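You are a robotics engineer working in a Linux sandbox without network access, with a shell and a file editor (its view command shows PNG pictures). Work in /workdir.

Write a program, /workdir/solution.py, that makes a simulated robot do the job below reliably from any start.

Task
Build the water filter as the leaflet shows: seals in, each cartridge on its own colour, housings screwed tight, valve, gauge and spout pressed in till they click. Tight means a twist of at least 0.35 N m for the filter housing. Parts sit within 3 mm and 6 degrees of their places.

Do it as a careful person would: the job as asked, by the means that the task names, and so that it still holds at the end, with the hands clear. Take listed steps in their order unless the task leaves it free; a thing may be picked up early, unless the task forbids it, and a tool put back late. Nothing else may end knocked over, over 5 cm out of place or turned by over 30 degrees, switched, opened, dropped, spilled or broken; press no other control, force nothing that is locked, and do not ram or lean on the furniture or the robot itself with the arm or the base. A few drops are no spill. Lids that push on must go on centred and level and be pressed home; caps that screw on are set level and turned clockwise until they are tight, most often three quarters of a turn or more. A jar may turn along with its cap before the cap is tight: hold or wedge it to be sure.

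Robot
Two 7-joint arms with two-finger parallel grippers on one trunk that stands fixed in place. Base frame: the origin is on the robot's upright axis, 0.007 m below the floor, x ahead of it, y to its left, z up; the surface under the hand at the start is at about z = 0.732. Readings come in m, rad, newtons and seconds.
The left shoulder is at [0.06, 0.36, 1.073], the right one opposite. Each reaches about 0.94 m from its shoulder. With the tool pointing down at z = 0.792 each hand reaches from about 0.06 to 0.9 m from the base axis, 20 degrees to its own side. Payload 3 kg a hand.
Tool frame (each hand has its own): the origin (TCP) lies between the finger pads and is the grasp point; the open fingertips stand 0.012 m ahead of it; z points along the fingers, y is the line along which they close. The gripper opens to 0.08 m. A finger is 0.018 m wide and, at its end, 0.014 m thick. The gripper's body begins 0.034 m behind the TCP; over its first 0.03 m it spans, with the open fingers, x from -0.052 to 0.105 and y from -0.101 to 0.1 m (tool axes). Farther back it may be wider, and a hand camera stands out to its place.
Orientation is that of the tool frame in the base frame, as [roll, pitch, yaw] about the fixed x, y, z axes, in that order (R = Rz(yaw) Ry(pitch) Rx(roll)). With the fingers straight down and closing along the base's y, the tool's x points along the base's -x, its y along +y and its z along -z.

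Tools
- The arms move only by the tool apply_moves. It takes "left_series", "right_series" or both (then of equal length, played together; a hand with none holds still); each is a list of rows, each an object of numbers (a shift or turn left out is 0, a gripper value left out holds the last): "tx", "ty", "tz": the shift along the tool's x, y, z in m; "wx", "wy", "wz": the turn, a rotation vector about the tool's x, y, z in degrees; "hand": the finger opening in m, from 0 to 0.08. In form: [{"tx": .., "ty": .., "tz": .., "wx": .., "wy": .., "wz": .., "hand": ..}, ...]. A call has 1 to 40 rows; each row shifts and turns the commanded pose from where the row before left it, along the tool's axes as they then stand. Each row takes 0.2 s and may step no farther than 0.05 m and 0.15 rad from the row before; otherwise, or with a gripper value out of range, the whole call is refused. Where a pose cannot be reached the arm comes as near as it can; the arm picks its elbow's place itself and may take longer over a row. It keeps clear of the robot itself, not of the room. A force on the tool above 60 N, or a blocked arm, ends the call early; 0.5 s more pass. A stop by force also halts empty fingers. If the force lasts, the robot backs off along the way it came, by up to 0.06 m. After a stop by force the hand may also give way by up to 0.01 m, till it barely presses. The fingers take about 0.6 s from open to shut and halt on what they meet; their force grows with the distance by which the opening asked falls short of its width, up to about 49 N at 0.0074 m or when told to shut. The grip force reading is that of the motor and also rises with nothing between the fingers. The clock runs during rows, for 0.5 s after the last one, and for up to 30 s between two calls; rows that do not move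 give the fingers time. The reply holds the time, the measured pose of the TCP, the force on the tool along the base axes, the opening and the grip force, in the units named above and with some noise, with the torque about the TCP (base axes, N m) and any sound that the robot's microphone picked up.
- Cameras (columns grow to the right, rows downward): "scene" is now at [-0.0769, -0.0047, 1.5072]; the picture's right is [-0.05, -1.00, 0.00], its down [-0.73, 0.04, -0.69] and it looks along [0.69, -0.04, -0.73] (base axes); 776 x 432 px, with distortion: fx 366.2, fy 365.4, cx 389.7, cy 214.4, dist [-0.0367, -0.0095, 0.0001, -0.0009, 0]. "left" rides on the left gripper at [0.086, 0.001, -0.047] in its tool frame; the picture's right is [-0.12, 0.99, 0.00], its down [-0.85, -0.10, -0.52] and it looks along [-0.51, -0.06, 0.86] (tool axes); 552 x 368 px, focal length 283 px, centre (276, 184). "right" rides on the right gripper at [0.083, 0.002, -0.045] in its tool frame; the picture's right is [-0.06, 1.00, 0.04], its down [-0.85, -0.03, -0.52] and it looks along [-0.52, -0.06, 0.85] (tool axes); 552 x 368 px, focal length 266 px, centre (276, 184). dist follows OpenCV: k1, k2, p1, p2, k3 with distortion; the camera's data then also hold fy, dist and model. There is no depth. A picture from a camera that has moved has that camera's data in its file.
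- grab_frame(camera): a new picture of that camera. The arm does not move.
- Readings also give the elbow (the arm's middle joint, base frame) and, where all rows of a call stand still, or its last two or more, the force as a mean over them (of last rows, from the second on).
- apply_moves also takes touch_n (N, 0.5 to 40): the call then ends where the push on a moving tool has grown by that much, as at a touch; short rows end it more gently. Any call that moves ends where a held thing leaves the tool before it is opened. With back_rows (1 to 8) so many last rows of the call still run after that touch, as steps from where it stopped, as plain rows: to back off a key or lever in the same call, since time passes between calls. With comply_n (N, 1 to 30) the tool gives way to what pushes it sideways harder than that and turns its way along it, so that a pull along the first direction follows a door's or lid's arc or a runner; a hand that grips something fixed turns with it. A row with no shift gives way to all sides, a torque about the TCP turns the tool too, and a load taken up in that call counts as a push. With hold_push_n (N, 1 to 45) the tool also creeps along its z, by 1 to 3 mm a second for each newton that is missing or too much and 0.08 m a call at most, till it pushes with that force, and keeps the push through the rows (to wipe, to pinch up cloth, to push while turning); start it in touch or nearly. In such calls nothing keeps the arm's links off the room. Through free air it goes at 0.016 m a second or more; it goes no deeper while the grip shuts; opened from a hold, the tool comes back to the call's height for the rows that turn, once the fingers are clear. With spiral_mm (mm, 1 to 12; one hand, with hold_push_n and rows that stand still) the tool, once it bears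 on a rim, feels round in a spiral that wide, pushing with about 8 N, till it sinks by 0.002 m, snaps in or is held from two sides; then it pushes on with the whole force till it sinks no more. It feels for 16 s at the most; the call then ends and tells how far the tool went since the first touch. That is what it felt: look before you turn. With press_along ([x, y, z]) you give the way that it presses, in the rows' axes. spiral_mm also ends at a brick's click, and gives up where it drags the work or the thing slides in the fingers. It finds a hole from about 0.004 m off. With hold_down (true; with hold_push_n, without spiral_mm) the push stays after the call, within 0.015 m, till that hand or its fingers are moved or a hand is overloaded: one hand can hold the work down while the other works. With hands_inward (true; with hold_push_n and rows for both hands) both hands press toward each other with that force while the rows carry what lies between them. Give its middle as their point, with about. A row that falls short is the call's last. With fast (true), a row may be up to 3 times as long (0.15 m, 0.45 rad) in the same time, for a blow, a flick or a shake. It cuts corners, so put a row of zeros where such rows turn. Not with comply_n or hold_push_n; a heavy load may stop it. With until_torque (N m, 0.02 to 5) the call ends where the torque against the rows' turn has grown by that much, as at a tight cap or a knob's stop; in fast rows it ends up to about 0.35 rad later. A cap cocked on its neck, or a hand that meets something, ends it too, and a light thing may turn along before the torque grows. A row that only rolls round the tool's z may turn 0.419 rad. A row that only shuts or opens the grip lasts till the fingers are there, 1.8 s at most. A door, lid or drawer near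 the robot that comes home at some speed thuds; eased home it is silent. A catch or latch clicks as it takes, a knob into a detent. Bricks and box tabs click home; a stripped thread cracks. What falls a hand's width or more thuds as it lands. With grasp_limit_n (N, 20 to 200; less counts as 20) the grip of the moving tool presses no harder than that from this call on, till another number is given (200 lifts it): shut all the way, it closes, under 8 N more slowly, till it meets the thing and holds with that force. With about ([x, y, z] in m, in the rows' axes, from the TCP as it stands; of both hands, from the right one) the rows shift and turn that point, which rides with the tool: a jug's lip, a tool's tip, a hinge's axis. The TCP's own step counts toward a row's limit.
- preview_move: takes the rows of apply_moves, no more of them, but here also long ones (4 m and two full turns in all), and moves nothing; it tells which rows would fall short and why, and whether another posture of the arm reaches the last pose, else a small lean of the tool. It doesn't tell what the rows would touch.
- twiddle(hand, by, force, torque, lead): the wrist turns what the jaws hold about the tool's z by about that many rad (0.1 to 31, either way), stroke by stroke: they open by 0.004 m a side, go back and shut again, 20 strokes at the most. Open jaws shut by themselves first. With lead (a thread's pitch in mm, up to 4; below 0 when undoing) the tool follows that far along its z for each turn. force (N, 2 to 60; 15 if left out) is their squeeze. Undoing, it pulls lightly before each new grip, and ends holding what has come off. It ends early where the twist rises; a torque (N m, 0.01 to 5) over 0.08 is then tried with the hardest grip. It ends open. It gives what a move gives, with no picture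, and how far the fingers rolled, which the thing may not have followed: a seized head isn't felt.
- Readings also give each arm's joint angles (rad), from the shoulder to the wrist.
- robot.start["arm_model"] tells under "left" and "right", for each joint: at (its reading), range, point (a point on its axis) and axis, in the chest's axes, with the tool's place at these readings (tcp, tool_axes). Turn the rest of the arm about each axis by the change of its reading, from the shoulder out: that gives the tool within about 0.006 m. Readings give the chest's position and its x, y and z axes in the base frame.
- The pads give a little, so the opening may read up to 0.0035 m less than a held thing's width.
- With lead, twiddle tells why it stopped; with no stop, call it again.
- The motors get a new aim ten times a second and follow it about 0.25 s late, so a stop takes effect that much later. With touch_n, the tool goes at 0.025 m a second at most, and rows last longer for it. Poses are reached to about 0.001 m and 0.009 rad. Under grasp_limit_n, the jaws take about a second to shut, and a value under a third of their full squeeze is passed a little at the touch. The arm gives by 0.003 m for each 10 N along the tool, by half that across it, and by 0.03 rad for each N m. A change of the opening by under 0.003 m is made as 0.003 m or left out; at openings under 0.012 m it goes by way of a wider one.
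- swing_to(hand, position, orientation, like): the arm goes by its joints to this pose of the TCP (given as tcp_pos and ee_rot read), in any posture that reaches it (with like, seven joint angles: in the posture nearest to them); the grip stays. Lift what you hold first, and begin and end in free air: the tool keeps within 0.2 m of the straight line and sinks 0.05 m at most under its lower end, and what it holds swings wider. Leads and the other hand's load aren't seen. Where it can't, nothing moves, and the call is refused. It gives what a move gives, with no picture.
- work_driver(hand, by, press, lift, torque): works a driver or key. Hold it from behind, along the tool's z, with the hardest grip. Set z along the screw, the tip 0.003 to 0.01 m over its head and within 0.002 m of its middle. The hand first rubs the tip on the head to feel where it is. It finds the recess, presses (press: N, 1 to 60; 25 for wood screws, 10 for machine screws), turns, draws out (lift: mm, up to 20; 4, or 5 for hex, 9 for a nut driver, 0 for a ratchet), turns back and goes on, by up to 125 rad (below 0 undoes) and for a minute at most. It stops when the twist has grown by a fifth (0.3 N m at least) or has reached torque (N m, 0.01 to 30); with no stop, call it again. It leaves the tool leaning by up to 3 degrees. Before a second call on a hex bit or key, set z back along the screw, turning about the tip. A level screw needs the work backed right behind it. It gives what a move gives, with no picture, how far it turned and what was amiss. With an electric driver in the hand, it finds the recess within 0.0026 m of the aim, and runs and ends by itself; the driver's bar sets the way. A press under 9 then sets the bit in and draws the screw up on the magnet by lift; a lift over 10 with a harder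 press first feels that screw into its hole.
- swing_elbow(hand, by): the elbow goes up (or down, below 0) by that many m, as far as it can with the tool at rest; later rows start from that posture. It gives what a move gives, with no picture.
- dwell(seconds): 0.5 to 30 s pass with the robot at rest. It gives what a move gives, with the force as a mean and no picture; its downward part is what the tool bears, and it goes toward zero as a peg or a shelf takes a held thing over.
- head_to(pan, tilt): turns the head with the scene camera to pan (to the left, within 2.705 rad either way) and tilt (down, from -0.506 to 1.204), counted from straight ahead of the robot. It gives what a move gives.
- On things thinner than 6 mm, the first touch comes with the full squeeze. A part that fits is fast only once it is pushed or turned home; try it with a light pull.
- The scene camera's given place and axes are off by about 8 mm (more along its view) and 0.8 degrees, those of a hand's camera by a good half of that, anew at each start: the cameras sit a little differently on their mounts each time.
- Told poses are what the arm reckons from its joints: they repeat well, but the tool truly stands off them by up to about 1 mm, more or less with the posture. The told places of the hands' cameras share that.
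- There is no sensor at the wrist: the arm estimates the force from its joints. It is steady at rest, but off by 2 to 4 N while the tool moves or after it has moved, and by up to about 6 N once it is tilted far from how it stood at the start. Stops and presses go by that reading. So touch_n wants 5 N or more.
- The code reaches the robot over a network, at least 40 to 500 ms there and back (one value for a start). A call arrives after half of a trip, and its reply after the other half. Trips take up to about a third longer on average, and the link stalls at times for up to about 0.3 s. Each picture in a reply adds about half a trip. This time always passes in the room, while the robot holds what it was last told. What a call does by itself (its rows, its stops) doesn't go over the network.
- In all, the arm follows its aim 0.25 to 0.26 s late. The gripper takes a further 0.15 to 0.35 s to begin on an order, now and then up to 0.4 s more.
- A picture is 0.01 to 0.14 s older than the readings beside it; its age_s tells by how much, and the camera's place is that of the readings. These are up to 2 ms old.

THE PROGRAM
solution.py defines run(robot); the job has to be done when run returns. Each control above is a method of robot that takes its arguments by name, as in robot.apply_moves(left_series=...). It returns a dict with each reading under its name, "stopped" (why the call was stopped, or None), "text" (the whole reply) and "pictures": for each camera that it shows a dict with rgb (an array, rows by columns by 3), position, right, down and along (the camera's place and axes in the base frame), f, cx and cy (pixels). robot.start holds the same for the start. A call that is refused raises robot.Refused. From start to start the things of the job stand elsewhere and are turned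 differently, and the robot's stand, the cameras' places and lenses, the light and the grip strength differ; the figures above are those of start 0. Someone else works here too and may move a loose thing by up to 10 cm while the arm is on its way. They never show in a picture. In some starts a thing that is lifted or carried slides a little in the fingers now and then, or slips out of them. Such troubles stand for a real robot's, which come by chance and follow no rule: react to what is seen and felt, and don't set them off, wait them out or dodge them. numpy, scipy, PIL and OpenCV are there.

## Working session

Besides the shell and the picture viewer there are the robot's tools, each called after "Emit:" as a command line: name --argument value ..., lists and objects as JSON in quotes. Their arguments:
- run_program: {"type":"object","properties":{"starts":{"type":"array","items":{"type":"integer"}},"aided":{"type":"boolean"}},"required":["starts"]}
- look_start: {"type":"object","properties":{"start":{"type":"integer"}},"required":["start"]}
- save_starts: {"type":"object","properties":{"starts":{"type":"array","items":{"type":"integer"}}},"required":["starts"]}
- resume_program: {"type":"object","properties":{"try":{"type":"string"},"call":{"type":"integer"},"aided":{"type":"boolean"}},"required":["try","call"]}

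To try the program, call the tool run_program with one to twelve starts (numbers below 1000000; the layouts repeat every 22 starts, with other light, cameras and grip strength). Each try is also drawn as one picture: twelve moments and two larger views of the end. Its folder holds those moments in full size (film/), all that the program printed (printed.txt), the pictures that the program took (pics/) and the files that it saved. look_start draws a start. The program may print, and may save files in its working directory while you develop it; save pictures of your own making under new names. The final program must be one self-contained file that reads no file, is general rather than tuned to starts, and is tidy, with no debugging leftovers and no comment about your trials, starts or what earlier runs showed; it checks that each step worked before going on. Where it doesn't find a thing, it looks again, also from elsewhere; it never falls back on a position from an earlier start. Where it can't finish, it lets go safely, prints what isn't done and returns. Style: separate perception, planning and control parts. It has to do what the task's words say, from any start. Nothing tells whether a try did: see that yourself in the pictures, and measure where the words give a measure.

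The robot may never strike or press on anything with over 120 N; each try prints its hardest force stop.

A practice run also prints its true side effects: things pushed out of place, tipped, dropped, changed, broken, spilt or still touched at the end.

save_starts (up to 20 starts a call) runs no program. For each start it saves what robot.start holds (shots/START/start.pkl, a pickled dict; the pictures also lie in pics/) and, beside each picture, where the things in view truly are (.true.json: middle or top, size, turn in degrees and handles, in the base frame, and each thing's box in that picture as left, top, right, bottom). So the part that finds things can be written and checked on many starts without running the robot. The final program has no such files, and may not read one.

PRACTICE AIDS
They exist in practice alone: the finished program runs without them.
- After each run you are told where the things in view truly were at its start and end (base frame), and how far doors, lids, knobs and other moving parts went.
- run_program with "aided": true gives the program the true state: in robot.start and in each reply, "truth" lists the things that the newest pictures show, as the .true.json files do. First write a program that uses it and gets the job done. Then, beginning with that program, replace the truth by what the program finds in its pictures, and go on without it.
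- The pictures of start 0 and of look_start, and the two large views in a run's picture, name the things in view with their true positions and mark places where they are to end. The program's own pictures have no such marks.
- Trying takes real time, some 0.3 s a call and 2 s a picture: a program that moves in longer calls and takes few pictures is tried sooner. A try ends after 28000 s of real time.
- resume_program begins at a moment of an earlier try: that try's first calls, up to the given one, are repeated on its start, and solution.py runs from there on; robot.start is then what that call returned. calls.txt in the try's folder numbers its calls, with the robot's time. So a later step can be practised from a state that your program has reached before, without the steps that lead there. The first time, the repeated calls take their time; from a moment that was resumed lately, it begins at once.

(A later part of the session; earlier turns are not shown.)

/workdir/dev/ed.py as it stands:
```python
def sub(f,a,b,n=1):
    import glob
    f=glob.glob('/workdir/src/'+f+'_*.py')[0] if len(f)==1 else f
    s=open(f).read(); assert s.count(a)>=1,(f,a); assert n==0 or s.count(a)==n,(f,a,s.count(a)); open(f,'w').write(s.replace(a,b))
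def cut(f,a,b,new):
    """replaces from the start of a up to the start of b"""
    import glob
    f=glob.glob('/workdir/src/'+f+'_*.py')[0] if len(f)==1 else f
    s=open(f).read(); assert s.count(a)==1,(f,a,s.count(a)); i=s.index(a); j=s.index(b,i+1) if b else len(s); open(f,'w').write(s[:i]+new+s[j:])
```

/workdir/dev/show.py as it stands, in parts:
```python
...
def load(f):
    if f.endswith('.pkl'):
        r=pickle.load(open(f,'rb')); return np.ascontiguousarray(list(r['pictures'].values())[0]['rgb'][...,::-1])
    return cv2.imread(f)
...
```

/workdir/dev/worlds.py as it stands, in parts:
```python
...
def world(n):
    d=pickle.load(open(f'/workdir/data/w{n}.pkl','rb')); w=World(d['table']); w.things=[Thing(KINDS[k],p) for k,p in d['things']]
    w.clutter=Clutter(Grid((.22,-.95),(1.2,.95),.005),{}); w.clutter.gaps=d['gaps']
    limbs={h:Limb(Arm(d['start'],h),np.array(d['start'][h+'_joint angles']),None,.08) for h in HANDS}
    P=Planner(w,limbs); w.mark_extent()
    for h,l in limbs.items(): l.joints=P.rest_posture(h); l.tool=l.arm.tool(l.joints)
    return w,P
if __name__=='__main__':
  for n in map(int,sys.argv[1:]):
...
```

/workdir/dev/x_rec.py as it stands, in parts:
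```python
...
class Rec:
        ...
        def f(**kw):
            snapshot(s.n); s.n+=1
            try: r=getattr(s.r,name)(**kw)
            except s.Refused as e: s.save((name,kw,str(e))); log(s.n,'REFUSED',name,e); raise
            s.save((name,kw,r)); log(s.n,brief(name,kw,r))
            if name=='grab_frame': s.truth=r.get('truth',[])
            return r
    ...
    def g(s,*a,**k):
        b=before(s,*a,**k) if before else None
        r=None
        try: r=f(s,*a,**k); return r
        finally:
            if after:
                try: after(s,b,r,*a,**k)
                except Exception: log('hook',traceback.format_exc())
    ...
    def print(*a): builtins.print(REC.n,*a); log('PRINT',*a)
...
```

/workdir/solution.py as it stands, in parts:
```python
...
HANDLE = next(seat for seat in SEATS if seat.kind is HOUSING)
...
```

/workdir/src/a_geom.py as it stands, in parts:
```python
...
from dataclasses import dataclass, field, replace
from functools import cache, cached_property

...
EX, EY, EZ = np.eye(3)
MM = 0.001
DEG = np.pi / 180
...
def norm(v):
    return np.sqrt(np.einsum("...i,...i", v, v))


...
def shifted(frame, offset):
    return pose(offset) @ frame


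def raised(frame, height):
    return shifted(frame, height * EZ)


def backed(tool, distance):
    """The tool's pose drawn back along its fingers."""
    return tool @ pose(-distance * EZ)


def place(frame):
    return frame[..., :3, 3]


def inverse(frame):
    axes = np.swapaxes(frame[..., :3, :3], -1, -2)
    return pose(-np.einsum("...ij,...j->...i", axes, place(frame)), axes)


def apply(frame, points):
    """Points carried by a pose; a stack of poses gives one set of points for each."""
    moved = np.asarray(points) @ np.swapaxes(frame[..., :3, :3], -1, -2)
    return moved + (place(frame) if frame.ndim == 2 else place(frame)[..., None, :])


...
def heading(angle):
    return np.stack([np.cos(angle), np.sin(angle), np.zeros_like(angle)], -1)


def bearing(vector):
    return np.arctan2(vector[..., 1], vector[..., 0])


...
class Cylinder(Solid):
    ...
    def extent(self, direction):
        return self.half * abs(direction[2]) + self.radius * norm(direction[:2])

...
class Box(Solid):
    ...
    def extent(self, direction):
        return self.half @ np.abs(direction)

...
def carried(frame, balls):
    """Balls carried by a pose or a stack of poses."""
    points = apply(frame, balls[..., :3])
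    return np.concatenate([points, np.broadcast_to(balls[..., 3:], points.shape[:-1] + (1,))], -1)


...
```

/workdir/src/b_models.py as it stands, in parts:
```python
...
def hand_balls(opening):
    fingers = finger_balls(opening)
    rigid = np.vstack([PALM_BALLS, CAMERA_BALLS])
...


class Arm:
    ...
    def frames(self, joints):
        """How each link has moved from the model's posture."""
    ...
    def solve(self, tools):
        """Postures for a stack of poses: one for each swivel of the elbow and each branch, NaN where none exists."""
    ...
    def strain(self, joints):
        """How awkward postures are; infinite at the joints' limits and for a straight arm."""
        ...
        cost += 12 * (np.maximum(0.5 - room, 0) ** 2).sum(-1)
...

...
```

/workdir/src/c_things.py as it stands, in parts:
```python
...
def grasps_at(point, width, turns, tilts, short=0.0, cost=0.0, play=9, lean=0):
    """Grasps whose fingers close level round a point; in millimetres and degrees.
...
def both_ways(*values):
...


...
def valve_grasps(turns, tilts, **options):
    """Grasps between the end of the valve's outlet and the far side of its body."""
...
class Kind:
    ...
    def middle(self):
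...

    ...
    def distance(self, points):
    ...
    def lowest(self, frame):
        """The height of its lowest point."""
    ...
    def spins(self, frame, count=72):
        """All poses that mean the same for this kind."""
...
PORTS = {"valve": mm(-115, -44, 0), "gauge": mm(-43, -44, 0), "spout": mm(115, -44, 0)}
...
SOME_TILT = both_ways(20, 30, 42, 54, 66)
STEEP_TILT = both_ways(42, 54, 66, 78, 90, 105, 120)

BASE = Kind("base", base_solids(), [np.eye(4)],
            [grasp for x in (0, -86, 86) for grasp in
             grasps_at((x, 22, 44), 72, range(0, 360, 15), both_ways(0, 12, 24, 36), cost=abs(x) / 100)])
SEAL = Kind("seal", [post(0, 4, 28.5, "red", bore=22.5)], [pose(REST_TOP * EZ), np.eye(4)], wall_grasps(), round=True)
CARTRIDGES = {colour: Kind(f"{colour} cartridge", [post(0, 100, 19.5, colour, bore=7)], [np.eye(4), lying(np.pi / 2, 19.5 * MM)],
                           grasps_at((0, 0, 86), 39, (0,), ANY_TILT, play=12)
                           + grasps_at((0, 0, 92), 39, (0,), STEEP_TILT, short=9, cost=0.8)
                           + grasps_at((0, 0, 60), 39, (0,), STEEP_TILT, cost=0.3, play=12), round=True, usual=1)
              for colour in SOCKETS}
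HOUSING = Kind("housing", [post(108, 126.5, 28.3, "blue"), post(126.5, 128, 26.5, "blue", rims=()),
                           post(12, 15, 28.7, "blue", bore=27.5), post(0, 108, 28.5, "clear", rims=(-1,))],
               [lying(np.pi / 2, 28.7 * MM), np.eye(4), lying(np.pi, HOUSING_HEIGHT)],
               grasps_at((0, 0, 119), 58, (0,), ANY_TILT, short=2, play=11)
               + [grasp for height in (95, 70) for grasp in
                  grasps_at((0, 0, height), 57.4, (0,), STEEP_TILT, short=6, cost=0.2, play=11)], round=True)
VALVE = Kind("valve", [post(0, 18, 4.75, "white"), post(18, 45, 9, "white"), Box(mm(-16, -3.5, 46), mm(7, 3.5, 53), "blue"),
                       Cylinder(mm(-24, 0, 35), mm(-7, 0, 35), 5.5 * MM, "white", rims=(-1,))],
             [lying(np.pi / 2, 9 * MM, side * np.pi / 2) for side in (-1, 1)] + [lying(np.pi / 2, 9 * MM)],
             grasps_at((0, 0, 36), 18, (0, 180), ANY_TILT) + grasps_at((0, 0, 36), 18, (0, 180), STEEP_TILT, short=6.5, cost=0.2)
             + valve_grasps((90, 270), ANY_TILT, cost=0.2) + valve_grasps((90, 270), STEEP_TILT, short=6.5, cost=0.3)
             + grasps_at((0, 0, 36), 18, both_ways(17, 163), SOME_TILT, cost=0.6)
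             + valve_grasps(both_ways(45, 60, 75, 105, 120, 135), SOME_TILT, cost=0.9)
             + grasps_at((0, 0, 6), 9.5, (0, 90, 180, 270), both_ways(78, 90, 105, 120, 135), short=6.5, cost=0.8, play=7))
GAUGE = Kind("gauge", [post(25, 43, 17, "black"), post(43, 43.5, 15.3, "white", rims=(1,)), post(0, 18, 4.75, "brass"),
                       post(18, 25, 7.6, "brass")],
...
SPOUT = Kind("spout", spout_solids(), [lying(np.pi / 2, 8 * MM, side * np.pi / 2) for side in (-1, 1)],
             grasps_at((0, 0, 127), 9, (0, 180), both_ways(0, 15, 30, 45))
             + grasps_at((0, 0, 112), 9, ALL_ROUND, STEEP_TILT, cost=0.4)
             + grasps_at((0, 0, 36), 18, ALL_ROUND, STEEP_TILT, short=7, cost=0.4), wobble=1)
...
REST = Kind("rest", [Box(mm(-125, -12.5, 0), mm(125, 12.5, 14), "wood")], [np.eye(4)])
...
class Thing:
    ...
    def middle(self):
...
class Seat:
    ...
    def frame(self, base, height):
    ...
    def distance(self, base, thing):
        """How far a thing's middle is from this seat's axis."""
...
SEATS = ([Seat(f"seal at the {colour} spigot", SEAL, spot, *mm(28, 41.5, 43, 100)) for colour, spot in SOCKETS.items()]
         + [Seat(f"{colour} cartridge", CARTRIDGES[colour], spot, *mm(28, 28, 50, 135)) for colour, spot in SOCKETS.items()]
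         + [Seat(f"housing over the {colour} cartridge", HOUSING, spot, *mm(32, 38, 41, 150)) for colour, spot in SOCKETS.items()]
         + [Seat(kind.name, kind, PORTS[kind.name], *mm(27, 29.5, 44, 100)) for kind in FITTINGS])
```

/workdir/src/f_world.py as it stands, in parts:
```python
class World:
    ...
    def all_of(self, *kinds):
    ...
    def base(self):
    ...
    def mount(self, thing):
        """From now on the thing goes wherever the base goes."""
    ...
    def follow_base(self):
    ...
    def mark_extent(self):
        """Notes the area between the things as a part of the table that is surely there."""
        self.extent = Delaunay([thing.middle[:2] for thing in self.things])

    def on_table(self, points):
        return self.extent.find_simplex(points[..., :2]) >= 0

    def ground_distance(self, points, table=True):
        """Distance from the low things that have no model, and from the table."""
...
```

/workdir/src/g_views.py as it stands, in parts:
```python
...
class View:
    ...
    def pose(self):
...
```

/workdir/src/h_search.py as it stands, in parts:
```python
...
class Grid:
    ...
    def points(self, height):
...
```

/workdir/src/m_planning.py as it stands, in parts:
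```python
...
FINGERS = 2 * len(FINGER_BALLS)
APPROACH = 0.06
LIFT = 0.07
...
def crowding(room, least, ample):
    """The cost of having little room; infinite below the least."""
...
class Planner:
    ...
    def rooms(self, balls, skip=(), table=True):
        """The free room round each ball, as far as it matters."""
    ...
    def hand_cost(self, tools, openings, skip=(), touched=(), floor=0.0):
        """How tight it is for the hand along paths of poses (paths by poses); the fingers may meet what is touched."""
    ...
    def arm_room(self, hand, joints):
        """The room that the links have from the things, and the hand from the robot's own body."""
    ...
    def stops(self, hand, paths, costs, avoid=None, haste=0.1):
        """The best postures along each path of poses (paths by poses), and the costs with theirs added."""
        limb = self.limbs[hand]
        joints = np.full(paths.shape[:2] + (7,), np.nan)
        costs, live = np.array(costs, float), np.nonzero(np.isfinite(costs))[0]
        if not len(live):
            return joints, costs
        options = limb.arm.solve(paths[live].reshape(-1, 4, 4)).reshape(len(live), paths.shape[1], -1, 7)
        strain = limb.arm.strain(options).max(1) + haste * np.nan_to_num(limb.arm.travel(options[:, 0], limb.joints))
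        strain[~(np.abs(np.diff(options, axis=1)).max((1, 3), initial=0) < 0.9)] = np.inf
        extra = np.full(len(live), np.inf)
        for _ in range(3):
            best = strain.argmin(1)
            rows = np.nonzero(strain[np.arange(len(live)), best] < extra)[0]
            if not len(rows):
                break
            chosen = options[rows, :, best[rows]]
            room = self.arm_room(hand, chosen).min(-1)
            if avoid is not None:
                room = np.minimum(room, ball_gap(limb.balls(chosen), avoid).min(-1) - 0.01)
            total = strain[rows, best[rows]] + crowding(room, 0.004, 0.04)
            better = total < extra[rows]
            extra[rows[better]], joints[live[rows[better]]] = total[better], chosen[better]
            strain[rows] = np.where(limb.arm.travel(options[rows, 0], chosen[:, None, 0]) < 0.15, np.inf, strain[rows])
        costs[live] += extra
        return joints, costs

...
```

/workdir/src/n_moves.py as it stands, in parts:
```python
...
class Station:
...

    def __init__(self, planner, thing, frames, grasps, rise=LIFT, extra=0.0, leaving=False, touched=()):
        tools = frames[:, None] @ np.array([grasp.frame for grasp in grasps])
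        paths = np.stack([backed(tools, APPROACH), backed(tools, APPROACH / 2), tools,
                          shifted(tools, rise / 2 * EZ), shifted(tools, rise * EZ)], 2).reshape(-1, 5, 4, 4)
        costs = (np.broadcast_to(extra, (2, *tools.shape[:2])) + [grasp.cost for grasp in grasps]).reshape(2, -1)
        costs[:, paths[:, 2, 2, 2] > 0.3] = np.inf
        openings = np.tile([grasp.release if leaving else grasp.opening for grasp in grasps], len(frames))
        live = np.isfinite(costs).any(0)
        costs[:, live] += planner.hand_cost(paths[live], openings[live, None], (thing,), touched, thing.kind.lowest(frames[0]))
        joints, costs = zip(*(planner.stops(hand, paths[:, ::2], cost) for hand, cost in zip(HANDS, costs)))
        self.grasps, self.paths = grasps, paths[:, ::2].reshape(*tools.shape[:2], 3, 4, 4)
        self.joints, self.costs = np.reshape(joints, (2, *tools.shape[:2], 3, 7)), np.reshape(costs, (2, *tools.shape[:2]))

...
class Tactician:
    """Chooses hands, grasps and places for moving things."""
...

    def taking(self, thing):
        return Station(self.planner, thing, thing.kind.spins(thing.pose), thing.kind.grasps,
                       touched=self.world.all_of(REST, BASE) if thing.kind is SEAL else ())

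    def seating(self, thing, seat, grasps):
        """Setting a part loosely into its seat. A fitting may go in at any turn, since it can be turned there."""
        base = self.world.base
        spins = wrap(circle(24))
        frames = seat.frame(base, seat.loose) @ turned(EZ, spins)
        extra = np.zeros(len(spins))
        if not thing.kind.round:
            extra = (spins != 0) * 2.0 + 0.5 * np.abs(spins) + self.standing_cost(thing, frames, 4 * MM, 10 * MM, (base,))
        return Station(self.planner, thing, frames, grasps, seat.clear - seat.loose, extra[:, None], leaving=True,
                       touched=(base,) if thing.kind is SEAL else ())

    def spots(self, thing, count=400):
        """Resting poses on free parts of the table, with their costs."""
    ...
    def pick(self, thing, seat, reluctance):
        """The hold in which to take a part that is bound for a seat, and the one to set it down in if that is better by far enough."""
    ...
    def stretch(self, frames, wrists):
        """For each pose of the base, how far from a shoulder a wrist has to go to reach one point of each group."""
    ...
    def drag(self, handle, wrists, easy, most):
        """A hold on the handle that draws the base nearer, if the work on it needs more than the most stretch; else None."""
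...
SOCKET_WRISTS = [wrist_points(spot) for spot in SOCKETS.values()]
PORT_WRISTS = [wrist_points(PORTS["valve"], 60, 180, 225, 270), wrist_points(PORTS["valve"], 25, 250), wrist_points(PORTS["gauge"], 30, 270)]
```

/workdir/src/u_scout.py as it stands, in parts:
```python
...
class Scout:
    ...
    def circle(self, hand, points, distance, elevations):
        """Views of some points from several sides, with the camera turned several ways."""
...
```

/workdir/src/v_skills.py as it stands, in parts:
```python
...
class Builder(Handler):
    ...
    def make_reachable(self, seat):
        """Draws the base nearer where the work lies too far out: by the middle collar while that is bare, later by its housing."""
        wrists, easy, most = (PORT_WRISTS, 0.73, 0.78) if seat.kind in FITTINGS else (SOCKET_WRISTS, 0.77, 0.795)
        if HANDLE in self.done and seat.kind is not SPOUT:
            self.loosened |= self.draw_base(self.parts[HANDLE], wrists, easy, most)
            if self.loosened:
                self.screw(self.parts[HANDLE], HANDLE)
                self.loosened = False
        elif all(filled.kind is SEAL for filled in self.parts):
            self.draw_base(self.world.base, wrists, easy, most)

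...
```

```bash
cd /workdir/dev; sed -n '1,116p' ../src/b_models.py | grep -n "STRAIGHT\|BALLS =\|def " ; sed -n '/^class Arm/,/def strain/p' ../src/b_models.py; grep -n "def spins" -A6 ../src/c_things.py
```

```text
10:def ball_grid(xs, ys, zs, radius):
15:FINGER_BALLS = np.vstack([ball_grid((-6.5, 6.5), (2.5, 11.5), (9.5, -3.5), 2.5), ball_grid((-2, 2), (7,), (4,), 7),
17:CAMERA_BALLS = mm((93, 0, -66, 25), (68, 0, -79, 11), (50, 0, -87, 11))
18:PALM_BALLS = np.vstack([ball_grid((-9, 9), np.linspace(-92, 92, 11), (-46,), 13),
23:TRUNK_BALLS = np.vstack([ball_grid((0,), (-120, 120), (700, 850, 1000), 170), ball_grid((-50,), (0,), (1250, 1450), 150)])
26:def finger_balls(opening):
32:def hand_balls(opening):
43:    STRAIGHT_ELBOW = 0.47
45:    def __init__(self, start, hand):
62:    def frames(self, joints):
71:    def tool(self, joints):
74:    def shape(self, joints):
80:    def turn_pair(self, first, u, v):
88:    def solve(self, tools):
114:    def inner_pair(self, upper_arm):
class Arm:
    """Kinematics of one arm, as a product of turns about its joints' axes."""

    SWIVELS = np.array([0, 4, -4, 10, -10, 18, -18, 28, -28, 40, -40, 55, -55, 75, -75, 100, -100, 135, -135, 180]) * DEG
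    LEVERS = np.array([0.75, 0.75, 0.5, 0.55, 0.25, 0.25, 0.12])
    STRAIGHT_ELBOW = 0.47

    def __init__(self, start, hand):
        model = start["arm_model"][hand]
        chest = pose_from_axes(start["chest position"], start["chest axes"])
        self.zero, self.limits = np.array(model["at"]), np.array(model["range"])
        self.points, self.axes = apply(chest, model["point"]), unit(np.array(model["axis"]) @ chest[:3, :3].T)
        self.zero_tool = chest @ pose_from_axes(model["tcp"], model["tool_axes"])
        self.shoulder, elbow, wrist = self.points[[1, 3, 5]]
        forearm = self.axes[4] * np.sign(self.axes[4] @ (wrist - elbow))
        upper = self.points[2] - self.shoulder
        self.links = [(1, self.shoulder + share * upper, 0.085) for share in (0, 0.3, 0.6)]
        self.links += [(2, self.shoulder + 0.85 * upper, 0.075)]
        self.links += [(2, elbow + side * self.axes[3], 0.075) for side in (-0.055, 0.055)]
        self.links += [(3, wrist - back * forearm, 0.072) for back in (0.33, 0.28, 0.22)]
        self.links += [(4, wrist - back * forearm + side * self.axes[5], radius)
                       for back, radius in ((0.16, 0.045), (0.11, 0.04), (0.06, 0.04), (0, 0.06)) for side in (-0.075, 0.075)]
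        self.links += [(5, wrist, 0.062)]

    def frames(self, joints):
        """How each link has moved from the model's posture."""
        frame, result = np.eye(4), []
        for axis, point, angle in zip(self.axes, self.points, np.moveaxis(joints - self.zero, -1, 0)):
            axes = about(axis, angle)
            frame = frame @ pose(point - axes @ point, axes)
            result.append(frame)
        return result

    def tool(self, joints):
        return self.frames(joints)[-1] @ self.zero_tool

    def shape(self, joints):
        """The tool's pose and the balls of the links."""
        frames = self.frames(joints)
        balls = [carried(frames[link], np.array([[*point, radius]])) for link, point, radius in self.links]
        return frames[-1] @ self.zero_tool, np.concatenate(balls, -2)

    def turn_pair(self, first, u, v):
        """Both pairs of angles by which two neighbouring joints bring u onto v; NaN where there are none."""
        a, b = self.axes[first], self.axes[first + 1]
        rest = (u * u).sum(-1) - (v @ a) ** 2 - (u @ b) ** 2
        across = np.sqrt(np.where(rest > -1e-6, np.maximum(rest, 0), np.nan))[..., None] * np.cross(a, b)
        middle = (v @ a)[..., None] * a + (u @ b)[..., None] * b + np.stack([across, -across])
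        return angle_about(a, middle, v), angle_about(b, u, middle)

    def solve(self, tools):
        """Postures for a stack of poses: one for each swivel of the elbow and each branch, NaN where none exists."""
        axes, points = self.axes, self.points
        moves = tools @ inverse(self.zero_tool)
        shoulder = apply(inverse(moves), self.shoulder[None])[:, 0] - points[6]
        roll = angle_about(axes[6], shoulder, points[5] - points[6])[:, None] + self.SWIVELS
        seen = (about(axes[6], roll) @ shoulder[:, None, :, None])[..., 0] + points[6] - points[5]
        upper, fore = self.shoulder - points[3], points[5] - points[3]
        cosine = (upper @ upper + fore @ fore - (seen * seen).sum(-1)) / (2 * norm(upper) * norm(fore))
        bent = angle_about(axes[3], fore, upper)
        elbow = bent - np.sign(bent) * np.arccos(np.where(np.abs(cosine) < 1, cosine, np.nan))
        twist, bend = self.turn_pair(4, seen, about(axes[3], -elbow) @ upper - fore)
        result = np.full((2,) + twist.shape + (7,), np.nan)
        index = np.nonzero(np.isfinite(twist))
        outer = [elbow[index[1:]], twist[index], bend[index], roll[index[1:]]]
        inner = moves[index[1], :3, :3]
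        for axis, angle in zip(axes[:2:-1], outer[::-1]):
            inner = inner @ about(axis, -angle)
        pan, lift = self.inner_pair(inner @ axes[2])
        swivel = angle_about(axes[2], axes[3],
                             (about(axes[1], -lift) @ about(axes[0], -pan) @ (inner @ axes[3])[..., None])[..., 0])
        result[(slice(None),) + index] = np.stack(np.broadcast_arrays(pan, lift, swivel, *outer), -1)
        middle = self.limits.mean(1)
        result = middle + wrap(result + self.zero - middle)
        return np.moveaxis(result, 2, 0).reshape(len(tools), -1, 7)

    def inner_pair(self, upper_arm):
        return self.turn_pair(0, np.broadcast_to(self.axes[2], upper_arm.shape), upper_arm)

    def strain(self, joints):
141:    def spins(self, frame, count=72):
142-        """All poses that mean the same for this kind."""
143-        return frame @ turned(EZ, circle(count if self.round else 1))
144-
145-
146-SOCKETS = {"black": mm(0, 22, 0), "white": mm(-86, 22, 0), "orange": mm(86, 22, 0)}
147-PORTS = {"valve": mm(-115, -44, 0), "gauge": mm(-43, -44, 0), "spout": mm(115, -44, 0)}
```

```bash
cd /workdir/dev; cat > q6.py <<'E'
"""q6.py n kind [index]: why a thing cannot be taken"""
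from worlds import *
def why(w,P,t,grasps=None,frames=None):
    grasps=grasps or t.kind.grasps; frames=t.kind.spins(t.pose) if frames is None else frames
    tools=frames[:,None]@np.array([g.frame for g in grasps])
    paths=np.stack([backed(tools,APPROACH),backed(tools,APPROACH/2),tools,shifted(tools,LIFT/2*EZ),shifted(tools,LIFT*EZ)],2).reshape(-1,5,4,4)
    op=np.tile([g.opening for g in grasps],len(frames))
    hc=P.hand_cost(paths,op[:,None],(t,),(),t.kind.lowest(frames[0]))
    print(t.kind.name,t.middle,'axis',t.pose[:3,2],'hand ok',np.isfinite(hc).sum(),'of',len(hc))
    for h,l in P.limbs.items():
        o=l.arm.solve(paths[:,::2].reshape(-1,4,4)).reshape(len(paths),3,-1,7); st=l.arm.strain(o); ik=np.isfinite(st.max(1)).any(1); ok=ik&np.isfinite(hc)
        c=P.stops(h,paths[:,::2],hc)[1]
        print(' ',h,'dist %.3f'%norm(t.middle-l.arm.shoulder),'ik at',np.isfinite(st[:,1]).any(1).sum(),'ik all',ik.sum(),'both',ok.sum(),'final',np.isfinite(c).sum(),c.min())
        if ok.any() and not np.isfinite(c).any():
            q=o[ok].swapaxes(1,2)[np.isfinite(st.max(1))[ok]]; print('   best arm room',P.arm_room(h,q).min(1).max())
if __name__=='__main__':
  for a in sys.argv[1:]:
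    n,k=a.split(':'); w,P=world(int(n))
    if k in('valve','gauge'): w.things=[t for t in w.things if t.kind not in (HOUSING,*CARTRIDGES.values())]
    if k=='housing': w.things=[t for t in w.things if t.kind not in CARTRIDGES.values()]
    for t in [t for t in w.things if k in t.kind.name]: why(w,P,t)
E
OMP_NUM_THREADS=1 python q6.py 13:black 13:housing 13:gauge 9:valve 19:valve 20:base
```

```text
black cartridge [ 0.9482 -0.1626  0.7787] axis [-0.0004  0.0021  1.    ] hand ok 1500 of 2664
  left dist 1.072 ik at 0 ik all 0 both 0 final 0 inf
  right dist 0.956 ik at 76 ik all 55 both 36 final 0 inf
   best arm room -0.0030752206754537242
housing [0.5831 0.0757 0.7994] axis [-0.005  0.005  1.   ] hand ok 907 of 2160
  left dist 0.655 ik at 1635 ik all 1486 both 740 final 701 0.1338975690773758
  right dist 0.734 ik at 1377 ik all 1260 both 715 final 538 0.18760483934568326
housing [0.7015 0.1102 0.758 ] axis [0.8669 0.4984 0.0057] hand ok 26 of 2160
  left dist 0.757 ik at 597 ik all 519 both 26 final 20 0.4395566676284045
  right dist 0.856 ik at 88 ik all 88 both 4 final 4 1.9142261126274958
housing [0.9029 0.1827 0.7577] axis [ 0.9793 -0.2025 -0.0007] hand ok 217 of 2160
  left dist 0.917 ik at 0 ik all 0 both 0 final 0 inf
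  right dist 1.051 ik at 0 ik all 0 both 0 final 0 inf
gauge [0.75   0.2813 0.7427] axis [0.5926 0.6959 0.4056] hand ok 224 of 3240
  left dist 0.769 ik at 1257 ik all 1118 both 206 final 160 0.14187099843357215
  right dist 0.998 ik at 0 ik all 0 both 0 final 0 inf
valve [0.4126 0.1364 0.7408] axis [ 0.3185 -0.9479 -0.0001] hand ok 0 of 316
  left dist 0.534 ik at 247 ik all 203 both 0 final 0 inf
  right dist 0.694 ik at 227 ik all 203 both 0 final 0 inf
valve [0.8647 0.2242 0.7271] axis [-0.882   0.4713 -0.0007] hand ok 18 of 316
  left dist 0.886 ik at 135 ik all 126 both 6 final 5 0.1925340290867369
  right dist 1.053 ik at 0 ik all 0 both 0 final 0 inf
base [ 0.8782 -0.1617  0.7526] axis [-0.0023  0.0001  1.    ] hand ok 366 of 370
  left dist 1.022 ik at 0 ik all 0 both 0 final 0 inf
  right dist 0.901 ik at 9 ik all 8 both 8 final 0 inf
   best arm room 0.0004162586764202142
```

```bash
cd /workdir/dev; export OMP_NUM_THREADS=1; cat > /tmp/q7.py <<'E'
import sys; sys.path.insert(0,'/workdir/dev')
from q6 import *
w,P=world(9); w.things=[t for t in w.things if t.kind not in (HOUSING,*CARTRIDGES.values())]; t=w.all_of(VALVE)[0]
print([(x.kind.name,x.middle) for x in w.things if norm(x.middle-t.middle)<.35])
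res=[]
for g in t.kind.grasps:
    tool=t.pose@g.frame
    if tool[2,2]>.3: continue
    path=np.array([backed(tool,.06),backed(tool,.03),tool,raised(tool,.035),raised(tool,.07)]); B=carried(path,hand_balls(g.opening))
    if (B[...,2]-B[...,3]).min()<w.table: continue
    d={x.kind.name:(x.kind.distance(apply(inverse(x.pose),B[...,:3]))-B[...,3]).min() for x in w.things[::-1] if x is not t}
    d['ground']=(w.ground_distance(B[:,FINGERS:,:3])-B[:,FINGERS:,3]).min()
    k=sorted(d,key=d.get)[:2]; res.append((d[k[0]],k,d[k[1]],g.tilt/DEG,g.width,tool[:3,1],tool[:3,2]))
for r in sorted(res,key=lambda r:-r[0])[:8]: print(r)
E
python /tmp/q7.py; ls ../runs | grep -i "start9"; python - <<'E'
import pickle,cv2,numpy as np
d=pickle.load(open('/workdir/data/s9.pkl','rb')); p0=np.array([.41,.14,.74]); L=[]
for c,p,l in d['views'][1:]:
    v=p0-p['position']; z=v@p['along']; u=np.array([v@p['right'],v@p['down']])/z*p['f']
    if z>0 and abs(u[0])<230 and abs(u[1])<150: L.append(p['rgb'][...,::-1])
cv2.imwrite('a.png',np.hstack(L[:3]))
E
```

```text
[('leaflet', array([ 0.3874, -0.1585,  0.8654])), ('block', array([0.564 , 0.1382, 0.7394])), ('seal', array([ 0.5842, -0.1495,  0.7473])), ('seal', array([ 0.585 , -0.0642,  0.7466])), ('rest', array([ 0.5801, -0.1535,  0.7373])), ('valve', array([0.4126, 0.1364, 0.7408])), ('gauge', array([0.6679, 0.0554, 0.7449])), ('spout', array([0.4919, 0.1698, 0.8114]))]
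(np.float64(-0.01120975829180269), ['spout', 'block'], np.float64(0.020886190278938115), np.float64(119.99999999999999), 0.0095, array([-0.9479, -0.3185, -0.0003]), array([ 0.1595, -0.4738, -0.8661]))
(np.float64(-0.01120975829180269), ['spout', 'ground'], np.float64(0.0013282259472307198), np.float64(119.99999999999999), 0.0095, array([0.9479, 0.3185, 0.0003]), array([ 0.1595, -0.4738, -0.8661]))
(np.float64(-0.01963804653887277), ['spout', 'block'], np.float64(0.006876288941379168), np.float64(119.99999999999999), np.float64(0.033), array([-0.9479, -0.3185, -0.0003]), array([ 0.1595, -0.4738, -0.8661]))
(np.float64(-0.01963804653887277), ['spout', 'ground'], np.float64(0.001323351831899043), np.float64(119.99999999999999), np.float64(0.033), array([0.9479, 0.3185, 0.0003]), array([ 0.1595, -0.4738, -0.8661]))
(np.float64(-0.024516769128271786), ['spout', 'leaflet'], np.float64(-0.011066852469325353), np.float64(105.0), np.float64(0.033), array([-0.9479, -0.3185, -0.0003]), array([ 0.0827, -0.2452, -0.9659]))
(np.float64(-0.024516769128271786), ['spout', 'block'], np.float64(0.006220439168912986), np.float64(105.0), np.float64(0.033), array([0.9479, 0.3185, 0.0003]), array([ 0.0827, -0.2452, -0.9659]))
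(np.float64(-0.024535559747033395), ['spout', 'leaflet'], np.float64(0.01410018271450366), np.float64(105.0), 0.0095, array([-0.9479, -0.3185, -0.0003]), array([ 0.0827, -0.2452, -0.9659]))
(np.float64(-0.024535559747033395), ['spout', 'block'], np.float64(0.020770389371588566), np.float64(105.0), 0.0095, array([0.9479, 0.3185, 0.0003]), array([ 0.0827, -0.2452, -0.9659]))
017_start9
```

View /workdir/dev/a.png

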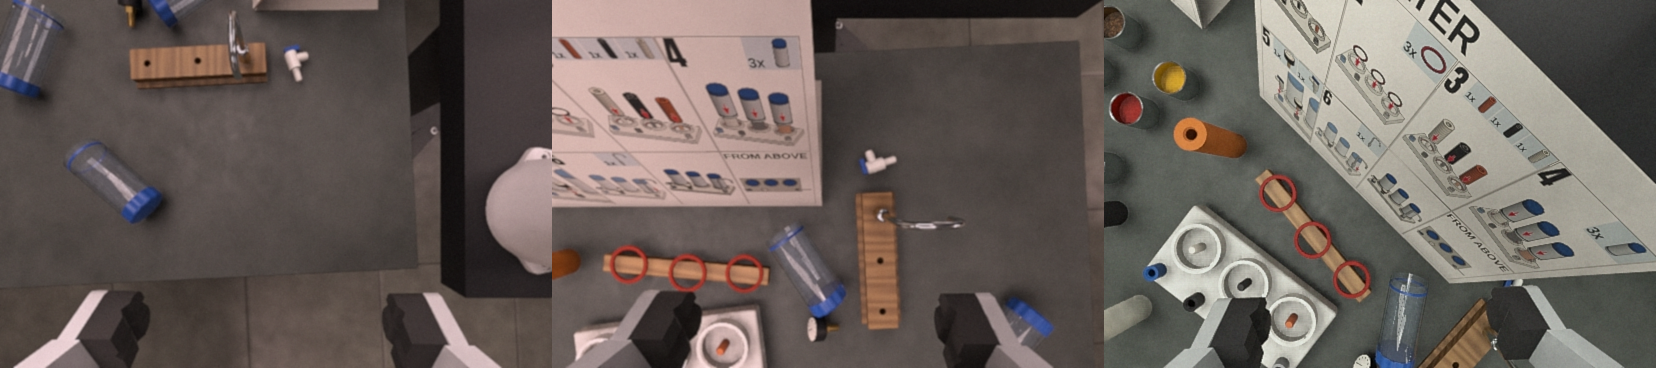

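```bash
cd /workdir/dev; export OMP_NUM_THREADS=1; python - <<'E'
from ed import *
sub('m','crowding(room, 0.004, 0.04)','crowding(room, 0.003, 0.05)')
sub('b','''share * upper, 0.085)''','''share * upper, 0.075)''')
sub('b','''0.85 * upper, 0.075)''','''0.85 * upper, 0.065)''')
sub('b','''side * self.axes[3], 0.075)''','''side * self.axes[3], 0.064)''')
sub('b','''back * forearm, 0.072)''','''back * forearm, 0.062)''')
sub('c','''short=6, cost=0.2, play=11)], round=True)''','''short=6, cost=0.2, play=11)]
               + grasps_at((0, 0, 30), 57.4, (0,), FROM_BELOW, short=6, cost=1.5, play=11), round=True)''')
sub('c','''STEEP_TILT = both_ways(42, 54, 66, 78, 90, 105, 120)
''','''STEEP_TILT = both_ways(42, 54, 66, 78, 90, 105, 120)
FROM_BELOW = both_ways(105, 120, 135, 148)
''')
sub('c','''SOME_TILT, cost=0.9)
''','''SOME_TILT, cost=0.9)
             + valve_grasps(both_ways(60, 75, 90, 105, 120), FROM_BELOW, short=3, cost=1.2)
''')
E
python /tmp/q7.py;  python q6.py 13:black 13:housing 9:valve 19:valve 20:base
```

```text
[('leaflet', array([ 0.3874, -0.1585,  0.8654])), ('block', array([0.564 , 0.1382, 0.7394])), ('seal', array([ 0.5842, -0.1495,  0.7473])), ('seal', array([ 0.585 , -0.0642,  0.7466])), ('rest', array([ 0.5801, -0.1535,  0.7373])), ('valve', array([0.4126, 0.1364, 0.7408])), ('gauge', array([0.6679, 0.0554, 0.7449])), ('spout', array([0.4919, 0.1698, 0.8114]))]
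(np.float64(-0.01120975829180269), ['spout', 'block'], np.float64(0.020886190278938115), np.float64(119.99999999999999), 0.0095, array([-0.9479, -0.3185, -0.0003]), array([ 0.1595, -0.4738, -0.8661]))
(np.float64(-0.01120975829180269), ['spout', 'ground'], np.float64(0.0013282259472307198), np.float64(119.99999999999999), 0.0095, array([0.9479, 0.3185, 0.0003]), array([ 0.1595, -0.4738, -0.8661]))
(np.float64(-0.01963804653887277), ['spout', 'block'], np.float64(0.006876288941379168), np.float64(119.99999999999999), np.float64(0.033), array([-0.9479, -0.3185, -0.0003]), array([ 0.1595, -0.4738, -0.8661]))
(np.float64(-0.01963804653887277), ['spout', 'ground'], np.float64(0.001323351831899043), np.float64(119.99999999999999), np.float64(0.033), array([0.9479, 0.3185, 0.0003]), array([ 0.1595, -0.4738, -0.8661]))
(np.float64(-0.024516769128271786), ['spout', 'leaflet'], np.float64(-0.011066852469325353), np.float64(105.0), np.float64(0.033), array([-0.9479, -0.3185, -0.0003]), array([ 0.0827, -0.2452, -0.9659]))
(np.float64(-0.024516769128271786), ['spout', 'block'], np.float64(0.006220439168912986), np.float64(105.0), np.float64(0.033), array([0.9479, 0.3185, 0.0003]), array([ 0.0827, -0.2452, -0.9659]))
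(np.float64(-0.024535559747033395), ['spout', 'leaflet'], np.float64(0.01410018271450366), np.float64(105.0), 0.0095, array([-0.9479, -0.3185, -0.0003]), array([ 0.0827, -0.2452, -0.9659]))
(np.float64(-0.024535559747033395), ['spout', 'block'], np.float64(0.020770389371588566), np.float64(105.0), 0.0095, array([0.9479, 0.3185, 0.0003]), array([ 0.0827, -0.2452, -0.9659]))
black cartridge [ 0.9482 -0.1626  0.7787] axis [-0.0004  0.0021  1.    ] hand ok 1500 of 2664
  left dist 1.072 ik at 0 ik all 0 both 0 final 0 inf
  right dist 0.956 ik at 76 ik all 55 both 36 final 10 3.5858602203672874
housing [0.5831 0.0757 0.7994] axis [-0.005  0.005  1.   ] hand ok 907 of 2304
  left dist 0.655 ik at 1706 ik all 1551 both 740 final 706 0.1338975690773758
  right dist 0.734 ik at 1436 ik all 1312 both 715 final 549 0.18780601099118477
housing [0.7015 0.1102 0.758 ] axis [0.8669 0.4984 0.0057] hand ok 26 of 2304
  left dist 0.757 ik at 677 ik all 593 both 26 final 20 0.6384813218608719
  right dist 0.856 ik at 152 ik all 152 both 4 final 4 1.9192109075896893
housing [0.9029 0.1827 0.7577] axis [ 0.9793 -0.2025 -0.0007] hand ok 239 of 2304
  left dist 0.917 ik at 38 ik all 38 both 22 final 22 0.17633540171196768
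  right dist 1.051 ik at 0 ik all 0 both 0 final 0 inf
valve [0.4126 0.1364 0.7408] axis [ 0.3185 -0.9479 -0.0001] hand ok 0 of 392
  left dist 0.534 ik at 306 ik all 249 both 0 final 0 inf
  right dist 0.694 ik at 264 ik all 234 both 0 final 0 inf
valve [0.8647 0.2242 0.7271] axis [-0.882   0.4713 -0.0007] hand ok 18 of 392
  left dist 0.886 ik at 135 ik all 126 both 6 final 5 0.1925340290867369
  right dist 1.053 ik at 0 ik all 0 both 0 final 0 inf
base [ 0.8782 -0.1617  0.7526] axis [-0.0023  0.0001  1.    ] hand ok 366 of 370
  left dist 1.022 ik at 0 ik all 0 both 0 final 0 inf
  right dist 0.901 ik at 9 ik all 8 both 8 final 0 inf
   best arm room 0.00838851062806821
```

```bash
cd /workdir/dev; export OMP_NUM_THREADS=1; python - <<'E'
from ed import *
sub('c','''valve_grasps(both_ways(60, 75, 90, 105, 120), FROM_BELOW, short=3, cost=1.2)''','''valve_grasps((90, 270), both_ways(135, 148), short=6.5, cost=0.8)''')
sub('c','''both_ways(78, 90, 105, 120, 135), short=6.5''','''both_ways(78, 90) + FROM_BELOW, short=6.5''')
E
sed -i 's/-B\[...,3\]).min() for x/-B[...,3]).min() for x/; s/g.tilt\/DEG,g.width,tool\[:3,1\],tool\[:3,2\]/g.tilt\/DEG,g.width,P.rooms(B,(t,),table=False).min(1)/' /tmp/q7.py; python /tmp/q7.py | sed 's/np.float64//g' | tail -8
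```

```text
((-0.01120975829180269), ['spout', 'block'], (0.020886190278938115), (119.99999999999999), 0.0095, array([ 0.0121,  0.0059,  0.0059, -0.0111, -0.0112]))
((-0.01120975829180269), ['spout', 'ground'], (0.0013282259472307198), (119.99999999999999), 0.0095, array([ 0.0121,  0.0059,  0.0059, -0.0111, -0.0112]))
((-0.017056060780100198), ['spout', 'block'], (0.00605878826333431), (135.0), (0.033), array([ 0.0119,  0.0108,  0.0061, -0.0078, -0.0171]))
((-0.01963804653887277), ['spout', 'block'], (0.006876288941379168), (119.99999999999999), (0.033), array([-0.0104, -0.0104, -0.0056, -0.0173, -0.0196]))
((-0.01963804653887277), ['spout', 'ground'], (0.001323351831899043), (119.99999999999999), (0.033), array([-0.0104, -0.0104, -0.0056, -0.0173, -0.0196]))
((-0.024516769128271786), ['spout', 'leaflet'], (-0.011066852469325353), (105.0), (0.033), array([-0.0171, -0.0139, -0.0111, -0.016 , -0.0245]))
((-0.024516769128271786), ['spout', 'block'], (0.006220439168912986), (105.0), (0.033), array([-0.0171, -0.0139, -0.0109, -0.016 , -0.0245]))
((-0.024535559747033395), ['spout', 'leaflet'], (0.01410018271450366), (105.0), 0.0095, array([-0.0111, -0.0185, -0.0157, -0.0245, -0.0188]))
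```

```bash
cd /workdir/dev; export OMP_NUM_THREADS=1; python - <<'E'
from ed import *
sub('m','''        for _ in range(3):
            best = strain.argmin(1)''','''        for _ in range(3 if len(live) > 400 else 10):
            best = strain.argmin(1)''')
sub('n','rise=LIFT, extra=0.0, leaving=False, touched=()):','rise=LIFT, extra=0.0, leaving=False, touched=(), back=0.0):')
sub('n','''        paths = np.stack([backed(tools, APPROACH), backed(tools, APPROACH / 2), tools,
                          shifted(tools, rise / 2 * EZ), shifted(tools, rise * EZ)], 2).reshape(-1, 5, 4, 4)
''','''        paths = np.stack([backed(tools, APPROACH), backed(tools, APPROACH / 2), tools,
                          raised(backed(tools, back / 2), rise / 2), raised(backed(tools, back), rise)], 2).reshape(-1, 5, 4, 4)
''')
cut('n','''    def taking''','''    def seating''','''    def taking(self, thing):
        """Taking a thing where it is: straight up or, if there is no room for that, back along the way that the hand came."""
        station = partial(Station, self.planner, thing, thing.kind.spins(thing.pose), thing.kind.grasps,
                          touched=self.world.all_of(REST, BASE) if thing.kind is SEAL else ())
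        upward = station()
        return upward if upward.costs.min() < np.inf or thing.kind is SPOUT else station(rise=3 * MM, back=APPROACH)

''')
sub('a','cache, cached_property','cache, cached_property, partial')
sub('f','''        self.extent = Delaunay([thing.middle[:2] for thing in self.things])''','''        self.extent = Delaunay(np.vstack([apply(thing.pose, thing.kind.corners)[:, :2] for thing in self.things]))''')
E
head -22 ../src/a_geom.py; (python q1.py 9 13 > /tmp/p1.txt 2>&1 & python q1.py 19 20 > /tmp/p2.txt 2>&1; wait; cat /tmp/p1.txt /tmp/p2.txt)
```

```text
"""Builds the water filter: seals, cartridges, housings, then valve, gauge and spout.

The file has five parts: geometry, models, perception, planning and control.
Lengths are in metres and angles in radians. A pose is a 4 x 4 matrix; most helpers also take stacks of them.
"""
import heapq
import itertools
from dataclasses import dataclass, field, replace
from functools import cache, cached_property, partial

import cv2
import numpy as np
from scipy import ndimage
from scipy.spatial import Delaunay
from scipy.spatial.transform import Rotation

# ======================================================================================
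# Geometry
# ======================================================================================

EX, EY, EZ = np.eye(3)
MM = 0.001
9 0.684 ho:l66/1.8 ho:l42/1.8 ho:l54/1.2 0.831 DRAG 95/54 c1.8 ->0.729 va:X ga:r30/0.8 sp:r0/0.4 t21
13 0.794 bl:r42/5.9 wh:l42/4.3 ho:l105/10.5D ho:l78/5.8D ho:l0/0.3 0.954 DRAG 176/141 c4.6 ->0.673 va:l42/12.3D ga:l90/10.4D sp:l15/0.7 t31
19 0.753 ho:l66/1.7 ho:l66/5.6D ho:l42/0.8 0.915 DRAG 82/123 c2.5 ->0.712 va:l78/10.6D ga:r66/6.0 sp:r45/3.1 t26
20 0.874 DRAG 138/6 c10.8 ->0.787 ho:r78/2.1 ho:r54/1.5 ho:l42/4.3D 0.650 va:r105/10.5D ga:l54/4.6D sp:r0/0.3 t30
```

```bash
cd /workdir/dev; export OMP_NUM_THREADS=1; python - <<'E'
from ed import *
sub('f','''        return self.extent.find_simplex(points[..., :2]) >= 0''','''        """Tells for each point whether it lies well within the known part of the table."""
        return (self.extent.find_simplex((points[..., None, :] + 0.04 * heading(circle(8)))[..., :2]) >= 0).all(-1)''')
E
cat > /tmp/q8.py <<'E'
import sys; sys.path.insert(0,'/workdir/dev')
from q6 import *
w,P=world(9); T=Tactician(P); w.things=[t for t in w.things if t.kind not in (HOUSING,*CARTRIDGES.values())]; t=w.all_of(VALVE)[0]
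s=T.taking(t); print(np.sort(s.costs.ravel())[:6]); h=s.best(); print(h and (h.hand,h.grasp.tilt/DEG,h.grasp.width))
for g in t.kind.grasps:
    tool=t.pose@g.frame
    if tool[2,2]>.3: continue
    path=np.array([backed(tool,.06),backed(tool,.03),tool]); B=carried(path,hand_balls(g.opening))
    r=P.rooms(B,(t,),table=False).min()
    if r>0: print(g.tilt/DEG,g.width,r,(B[...,2]-B[...,3]).min()-w.table,t.kind.lowest(t.pose)-w.table,P.rooms(B[:,FINGERS:],(t,)).min())
w,P=world(20); T=Tactician(P)
for i in range(3):
    h=T.drag(w.base,SOCKET_WRISTS,.77,.795); f=h.tools[-2]@inverse(h.tools[1])@w.base.pose
    print(h.cost,h.hand,h.grasp.tilt/DEG,place(h.grasp.frame),place(f),bearing(f[:3,0])/DEG,T.stretch(f,SOCKET_WRISTS),P.arm_room(h.hand,h.joints),h.joints[:,3])
E
python /tmp/q8.py
```

```text
[3.4095 3.6434 3.9171 4.5996    inf    inf]
('right', np.float64(135.0), np.float64(0.033))
119.99999999999999 0.018000000000000002 0.032471489935754536 -0.09688299037929093 0.00015907356827893349 -0.0953829903792909
135.0 0.033 0.00605878826333431 0.001831053380150327 0.00015907356827893349 0.0108038538281513
148.0 0.033 0.0060965014067857655 -0.004812236522433344 0.00015907356827893349 -0.003312236522433332
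148.0 0.033 0.0060965014067857655 -0.05322874632110086 0.00015907356827893349 -0.05172874632110084
135.0 0.033 0.00605878826333431 -0.028426289557888507 0.00015907356827893349 -0.026926289557888484
148.0 0.0095 0.04098512587318376 -0.09685878326422215 0.00015907356827893349 -0.09535878326422212
119.99999999999999 0.0095 0.04182690960815341 -0.09688073323616242 0.00015907356827893349 -0.09538073323616239
105.0 0.0095 0.01583034373659252 -0.09688884288105848 0.00015907356827893349 -0.09538884288105845
148.0 0.0095 0.011767729092340772 -0.09681880674780508 0.00015907356827893349 -0.09531880674780505
119.99999999999999 0.0095 0.005852491289081781 0.0016767203428895705 0.00015907356827893349 0.005852491289081781
148.0 0.0095 0.02056304104377708 -0.004807362407101667 0.00015907356827893349 -0.0033073624071016552
148.0 0.0095 0.02602350360000215 -0.09681880674780508 0.00015907356827893349 -0.09531880674780505
148.0 0.0095 0.04098512587318376 -0.09685878326422215 0.00015907356827893349 -0.09535878326422212
148.0 0.0095 0.02056304104377708 -0.053223872205769185 0.00015907356827893349 -0.05172387220576916
119.99999999999999 0.0095 0.005852491289081781 0.001328225947230699 0.00015907356827893349 0.00282822594723072
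10.797332119061583 right 36.0 [0.086 0.022 0.044] [ 0.8098 -0.2812  0.7227] -82.9018141251053 0.7872164870894839 [0.05   0.0058 0.0353 0.0358 0.0402 0.0479 0.05   0.05   0.05  ] [1.1397 0.6473 0.9087 1.0616 1.1795 1.2775 1.362  1.4364 1.638 ]
11.669166192236034 right 36.0 [0.086 0.022 0.044] [ 0.8057 -0.2027  0.7227] -75.70116728683631 0.7971408277044851 [0.05   0.0058 0.0325 0.0275 0.024  0.0219 0.0215 0.0227 0.05  ] [1.1397 0.6473 0.8706 1.0086 1.118  1.2116 1.2946 1.37   1.5786]Traceback (most recent call last):
  File "/tmp/q8.py", line 13, in <module>
    h=T.drag(w.base,SOCKET_WRISTS,.77,.795); f=h.tools[-2]@inverse(h.tools[1])@w.base.pose
                                               ^^^^^^^
AttributeError: 'NoneType' object has no attribute 'tools'
```

```bash
cd /workdir/dev; export OMP_NUM_THREADS=1; python - <<'E'
from ed import *
sub('c','''both_ways(0, 12, 24, 36), cost=abs(x) / 100)])''','''both_ways(0, 12, 24, 36), cost=abs(x) / 100)]
            + [grasp for port in PORTS.values() for grasp in
               grasps_at(port / MM + 45 * EZ, 21.6, range(0, 360, 20), both_ways(0, 18, 36), cost=2.5)])''')
sub('v','''        elif all(filled.kind is SEAL for filled in self.parts):
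''','''        elif HANDLE not in self.done:
''')
sub('v','by the middle collar while that is bare, later by its housing','by a collar or port at first, later by the middle housing')
E
cat > /tmp/q8.py <<'E'
import sys; sys.path.insert(0,'/workdir/dev')
from q6 import *
w,P=world(9); T=Tactician(P)
for t,s in zip(w.all_of(HOUSING),SEATS[6:9]): t.pose=s.frame(w.base,s.home); w.mount(t)
w.things=[t for t in w.things if t.kind not in (SEAL,*CARTRIDGES.values())]; t=w.all_of(VALVE)[0]
h=T.drag(w.all_of(HOUSING)[0],PORT_WRISTS,.73,.78); w.base.pose=h.tools[-2]@inverse(h.tools[1])@w.base.pose; w.follow_base()
s=T.taking(t); se=T.seating(t,SEATS[9],t.kind.grasps); print(s.costs.min(),se.costs.min(),np.isfinite(T.spots(t)[1]).sum())
print([h and (h.hand,h.cost) for h in T.pick(t,SEATS[9],0)])
print([(g.tilt/DEG,g.width) for g,c in zip(t.kind.grasps,se.costs.min((0,1))) if c<99 and g.tilt>35*DEG])
w,P=world(20); T=Tactician(P)
for i in range(4):
    h=T.drag(w.base,SOCKET_WRISTS,.77,.795); f=h.tools[-2]@inverse(h.tools[1])@w.base.pose
    print(h.cost,h.hand,h.grasp.tilt/DEG,place(h.grasp.frame),place(f),bearing(f[:3,0])/DEG,T.stretch(f,SOCKET_WRISTS))
E
python /tmp/q8.py | sed 's/np.float64//g'
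```

```text
3.4095231300280595 0.8807355905704752 385
[None, None]
[((42.0), 0.018000000000000002), ((54.0), 0.018000000000000002), ((66.0), 0.018000000000000002), ((42.0), 0.018000000000000002), ((54.0), 0.018000000000000002), ((66.0), 0.018000000000000002), ((42.0), 0.018000000000000002), ((54.0), 0.018000000000000002), ((42.0), 0.018000000000000002), ((54.0), 0.018000000000000002), ((42.0), (0.033)), ((54.0), (0.033)), ((42.0), (0.033)), ((54.0), (0.033)), ((42.0), (0.033)), ((54.0), (0.033)), ((42.0), (0.033)), ((54.0), (0.033)), ((42.0), 0.018000000000000002), ((54.0), 0.018000000000000002), ((66.0), 0.018000000000000002), ((42.0), 0.018000000000000002), ((53.99999999999999), 0.018000000000000002), ((66.0), 0.018000000000000002), ((42.0), 0.018000000000000002), ((53.99999999999999), 0.018000000000000002), ((66.0), 0.018000000000000002), ((42.0), 0.018000000000000002), ((54.0), 0.018000000000000002), ((66.0), 0.018000000000000002), ((42.0), (0.029859650045003155)), ((54.0), (0.029859650045003155)), ((42.0), (0.03253460969082653)), ((53.99999999999999), (0.03253460969082653)), ((42.0), (0.0336057245790015)), ((54.0), (0.0336057245790015)), ((42.0), (0.0336057245790015)), ((54.0), (0.0336057245790015)), ((42.0), (0.03253460969082653)), ((54.0), (0.03253460969082653)), ((42.0), (0.02985965004500316)), ((54.0), (0.02985965004500316)), ((42.0), (0.029859650045003155)), ((54.0), (0.029859650045003155)), ((66.0), (0.029859650045003155)), ((42.0), (0.03253460969082653)), ((54.0), (0.03253460969082653)), ((66.0), (0.03253460969082653)), ((42.0), (0.0336057245790015)), ((54.0), (0.0336057245790015)), ((42.0), (0.0336057245790015)), ((54.0), (0.0336057245790015)), ((42.0), (0.03253460969082653)), ((53.99999999999999), (0.03253460969082653)), ((42.0), (0.02985965004500316)), ((54.0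), (0.02985965004500316))]
5.2319817734037795 right 17.999999999999986 [ 0.115 -0.044  0.045] [ 0.7882 -0.2812  0.7227] -91.96291861289806 0.7758687801592192
5.865325845265767 right 17.999999999999986 [ 0.115 -0.044  0.045] [ 0.7976 -0.2605  0.7227] -86.98507956721625 0.7827539507441117
4.845207754206274 right 17.999999999999986 [ 0.115 -0.044  0.045] [ 0.7882 -0.3003  0.7227] -91.71120108756784 0.7717036058966672
5.292161392318053 right 17.999999999999986 [ 0.115 -0.044  0.045] [ 0.7743 -0.2726  0.7227] -99.494999338056 0.7739465695860094
```

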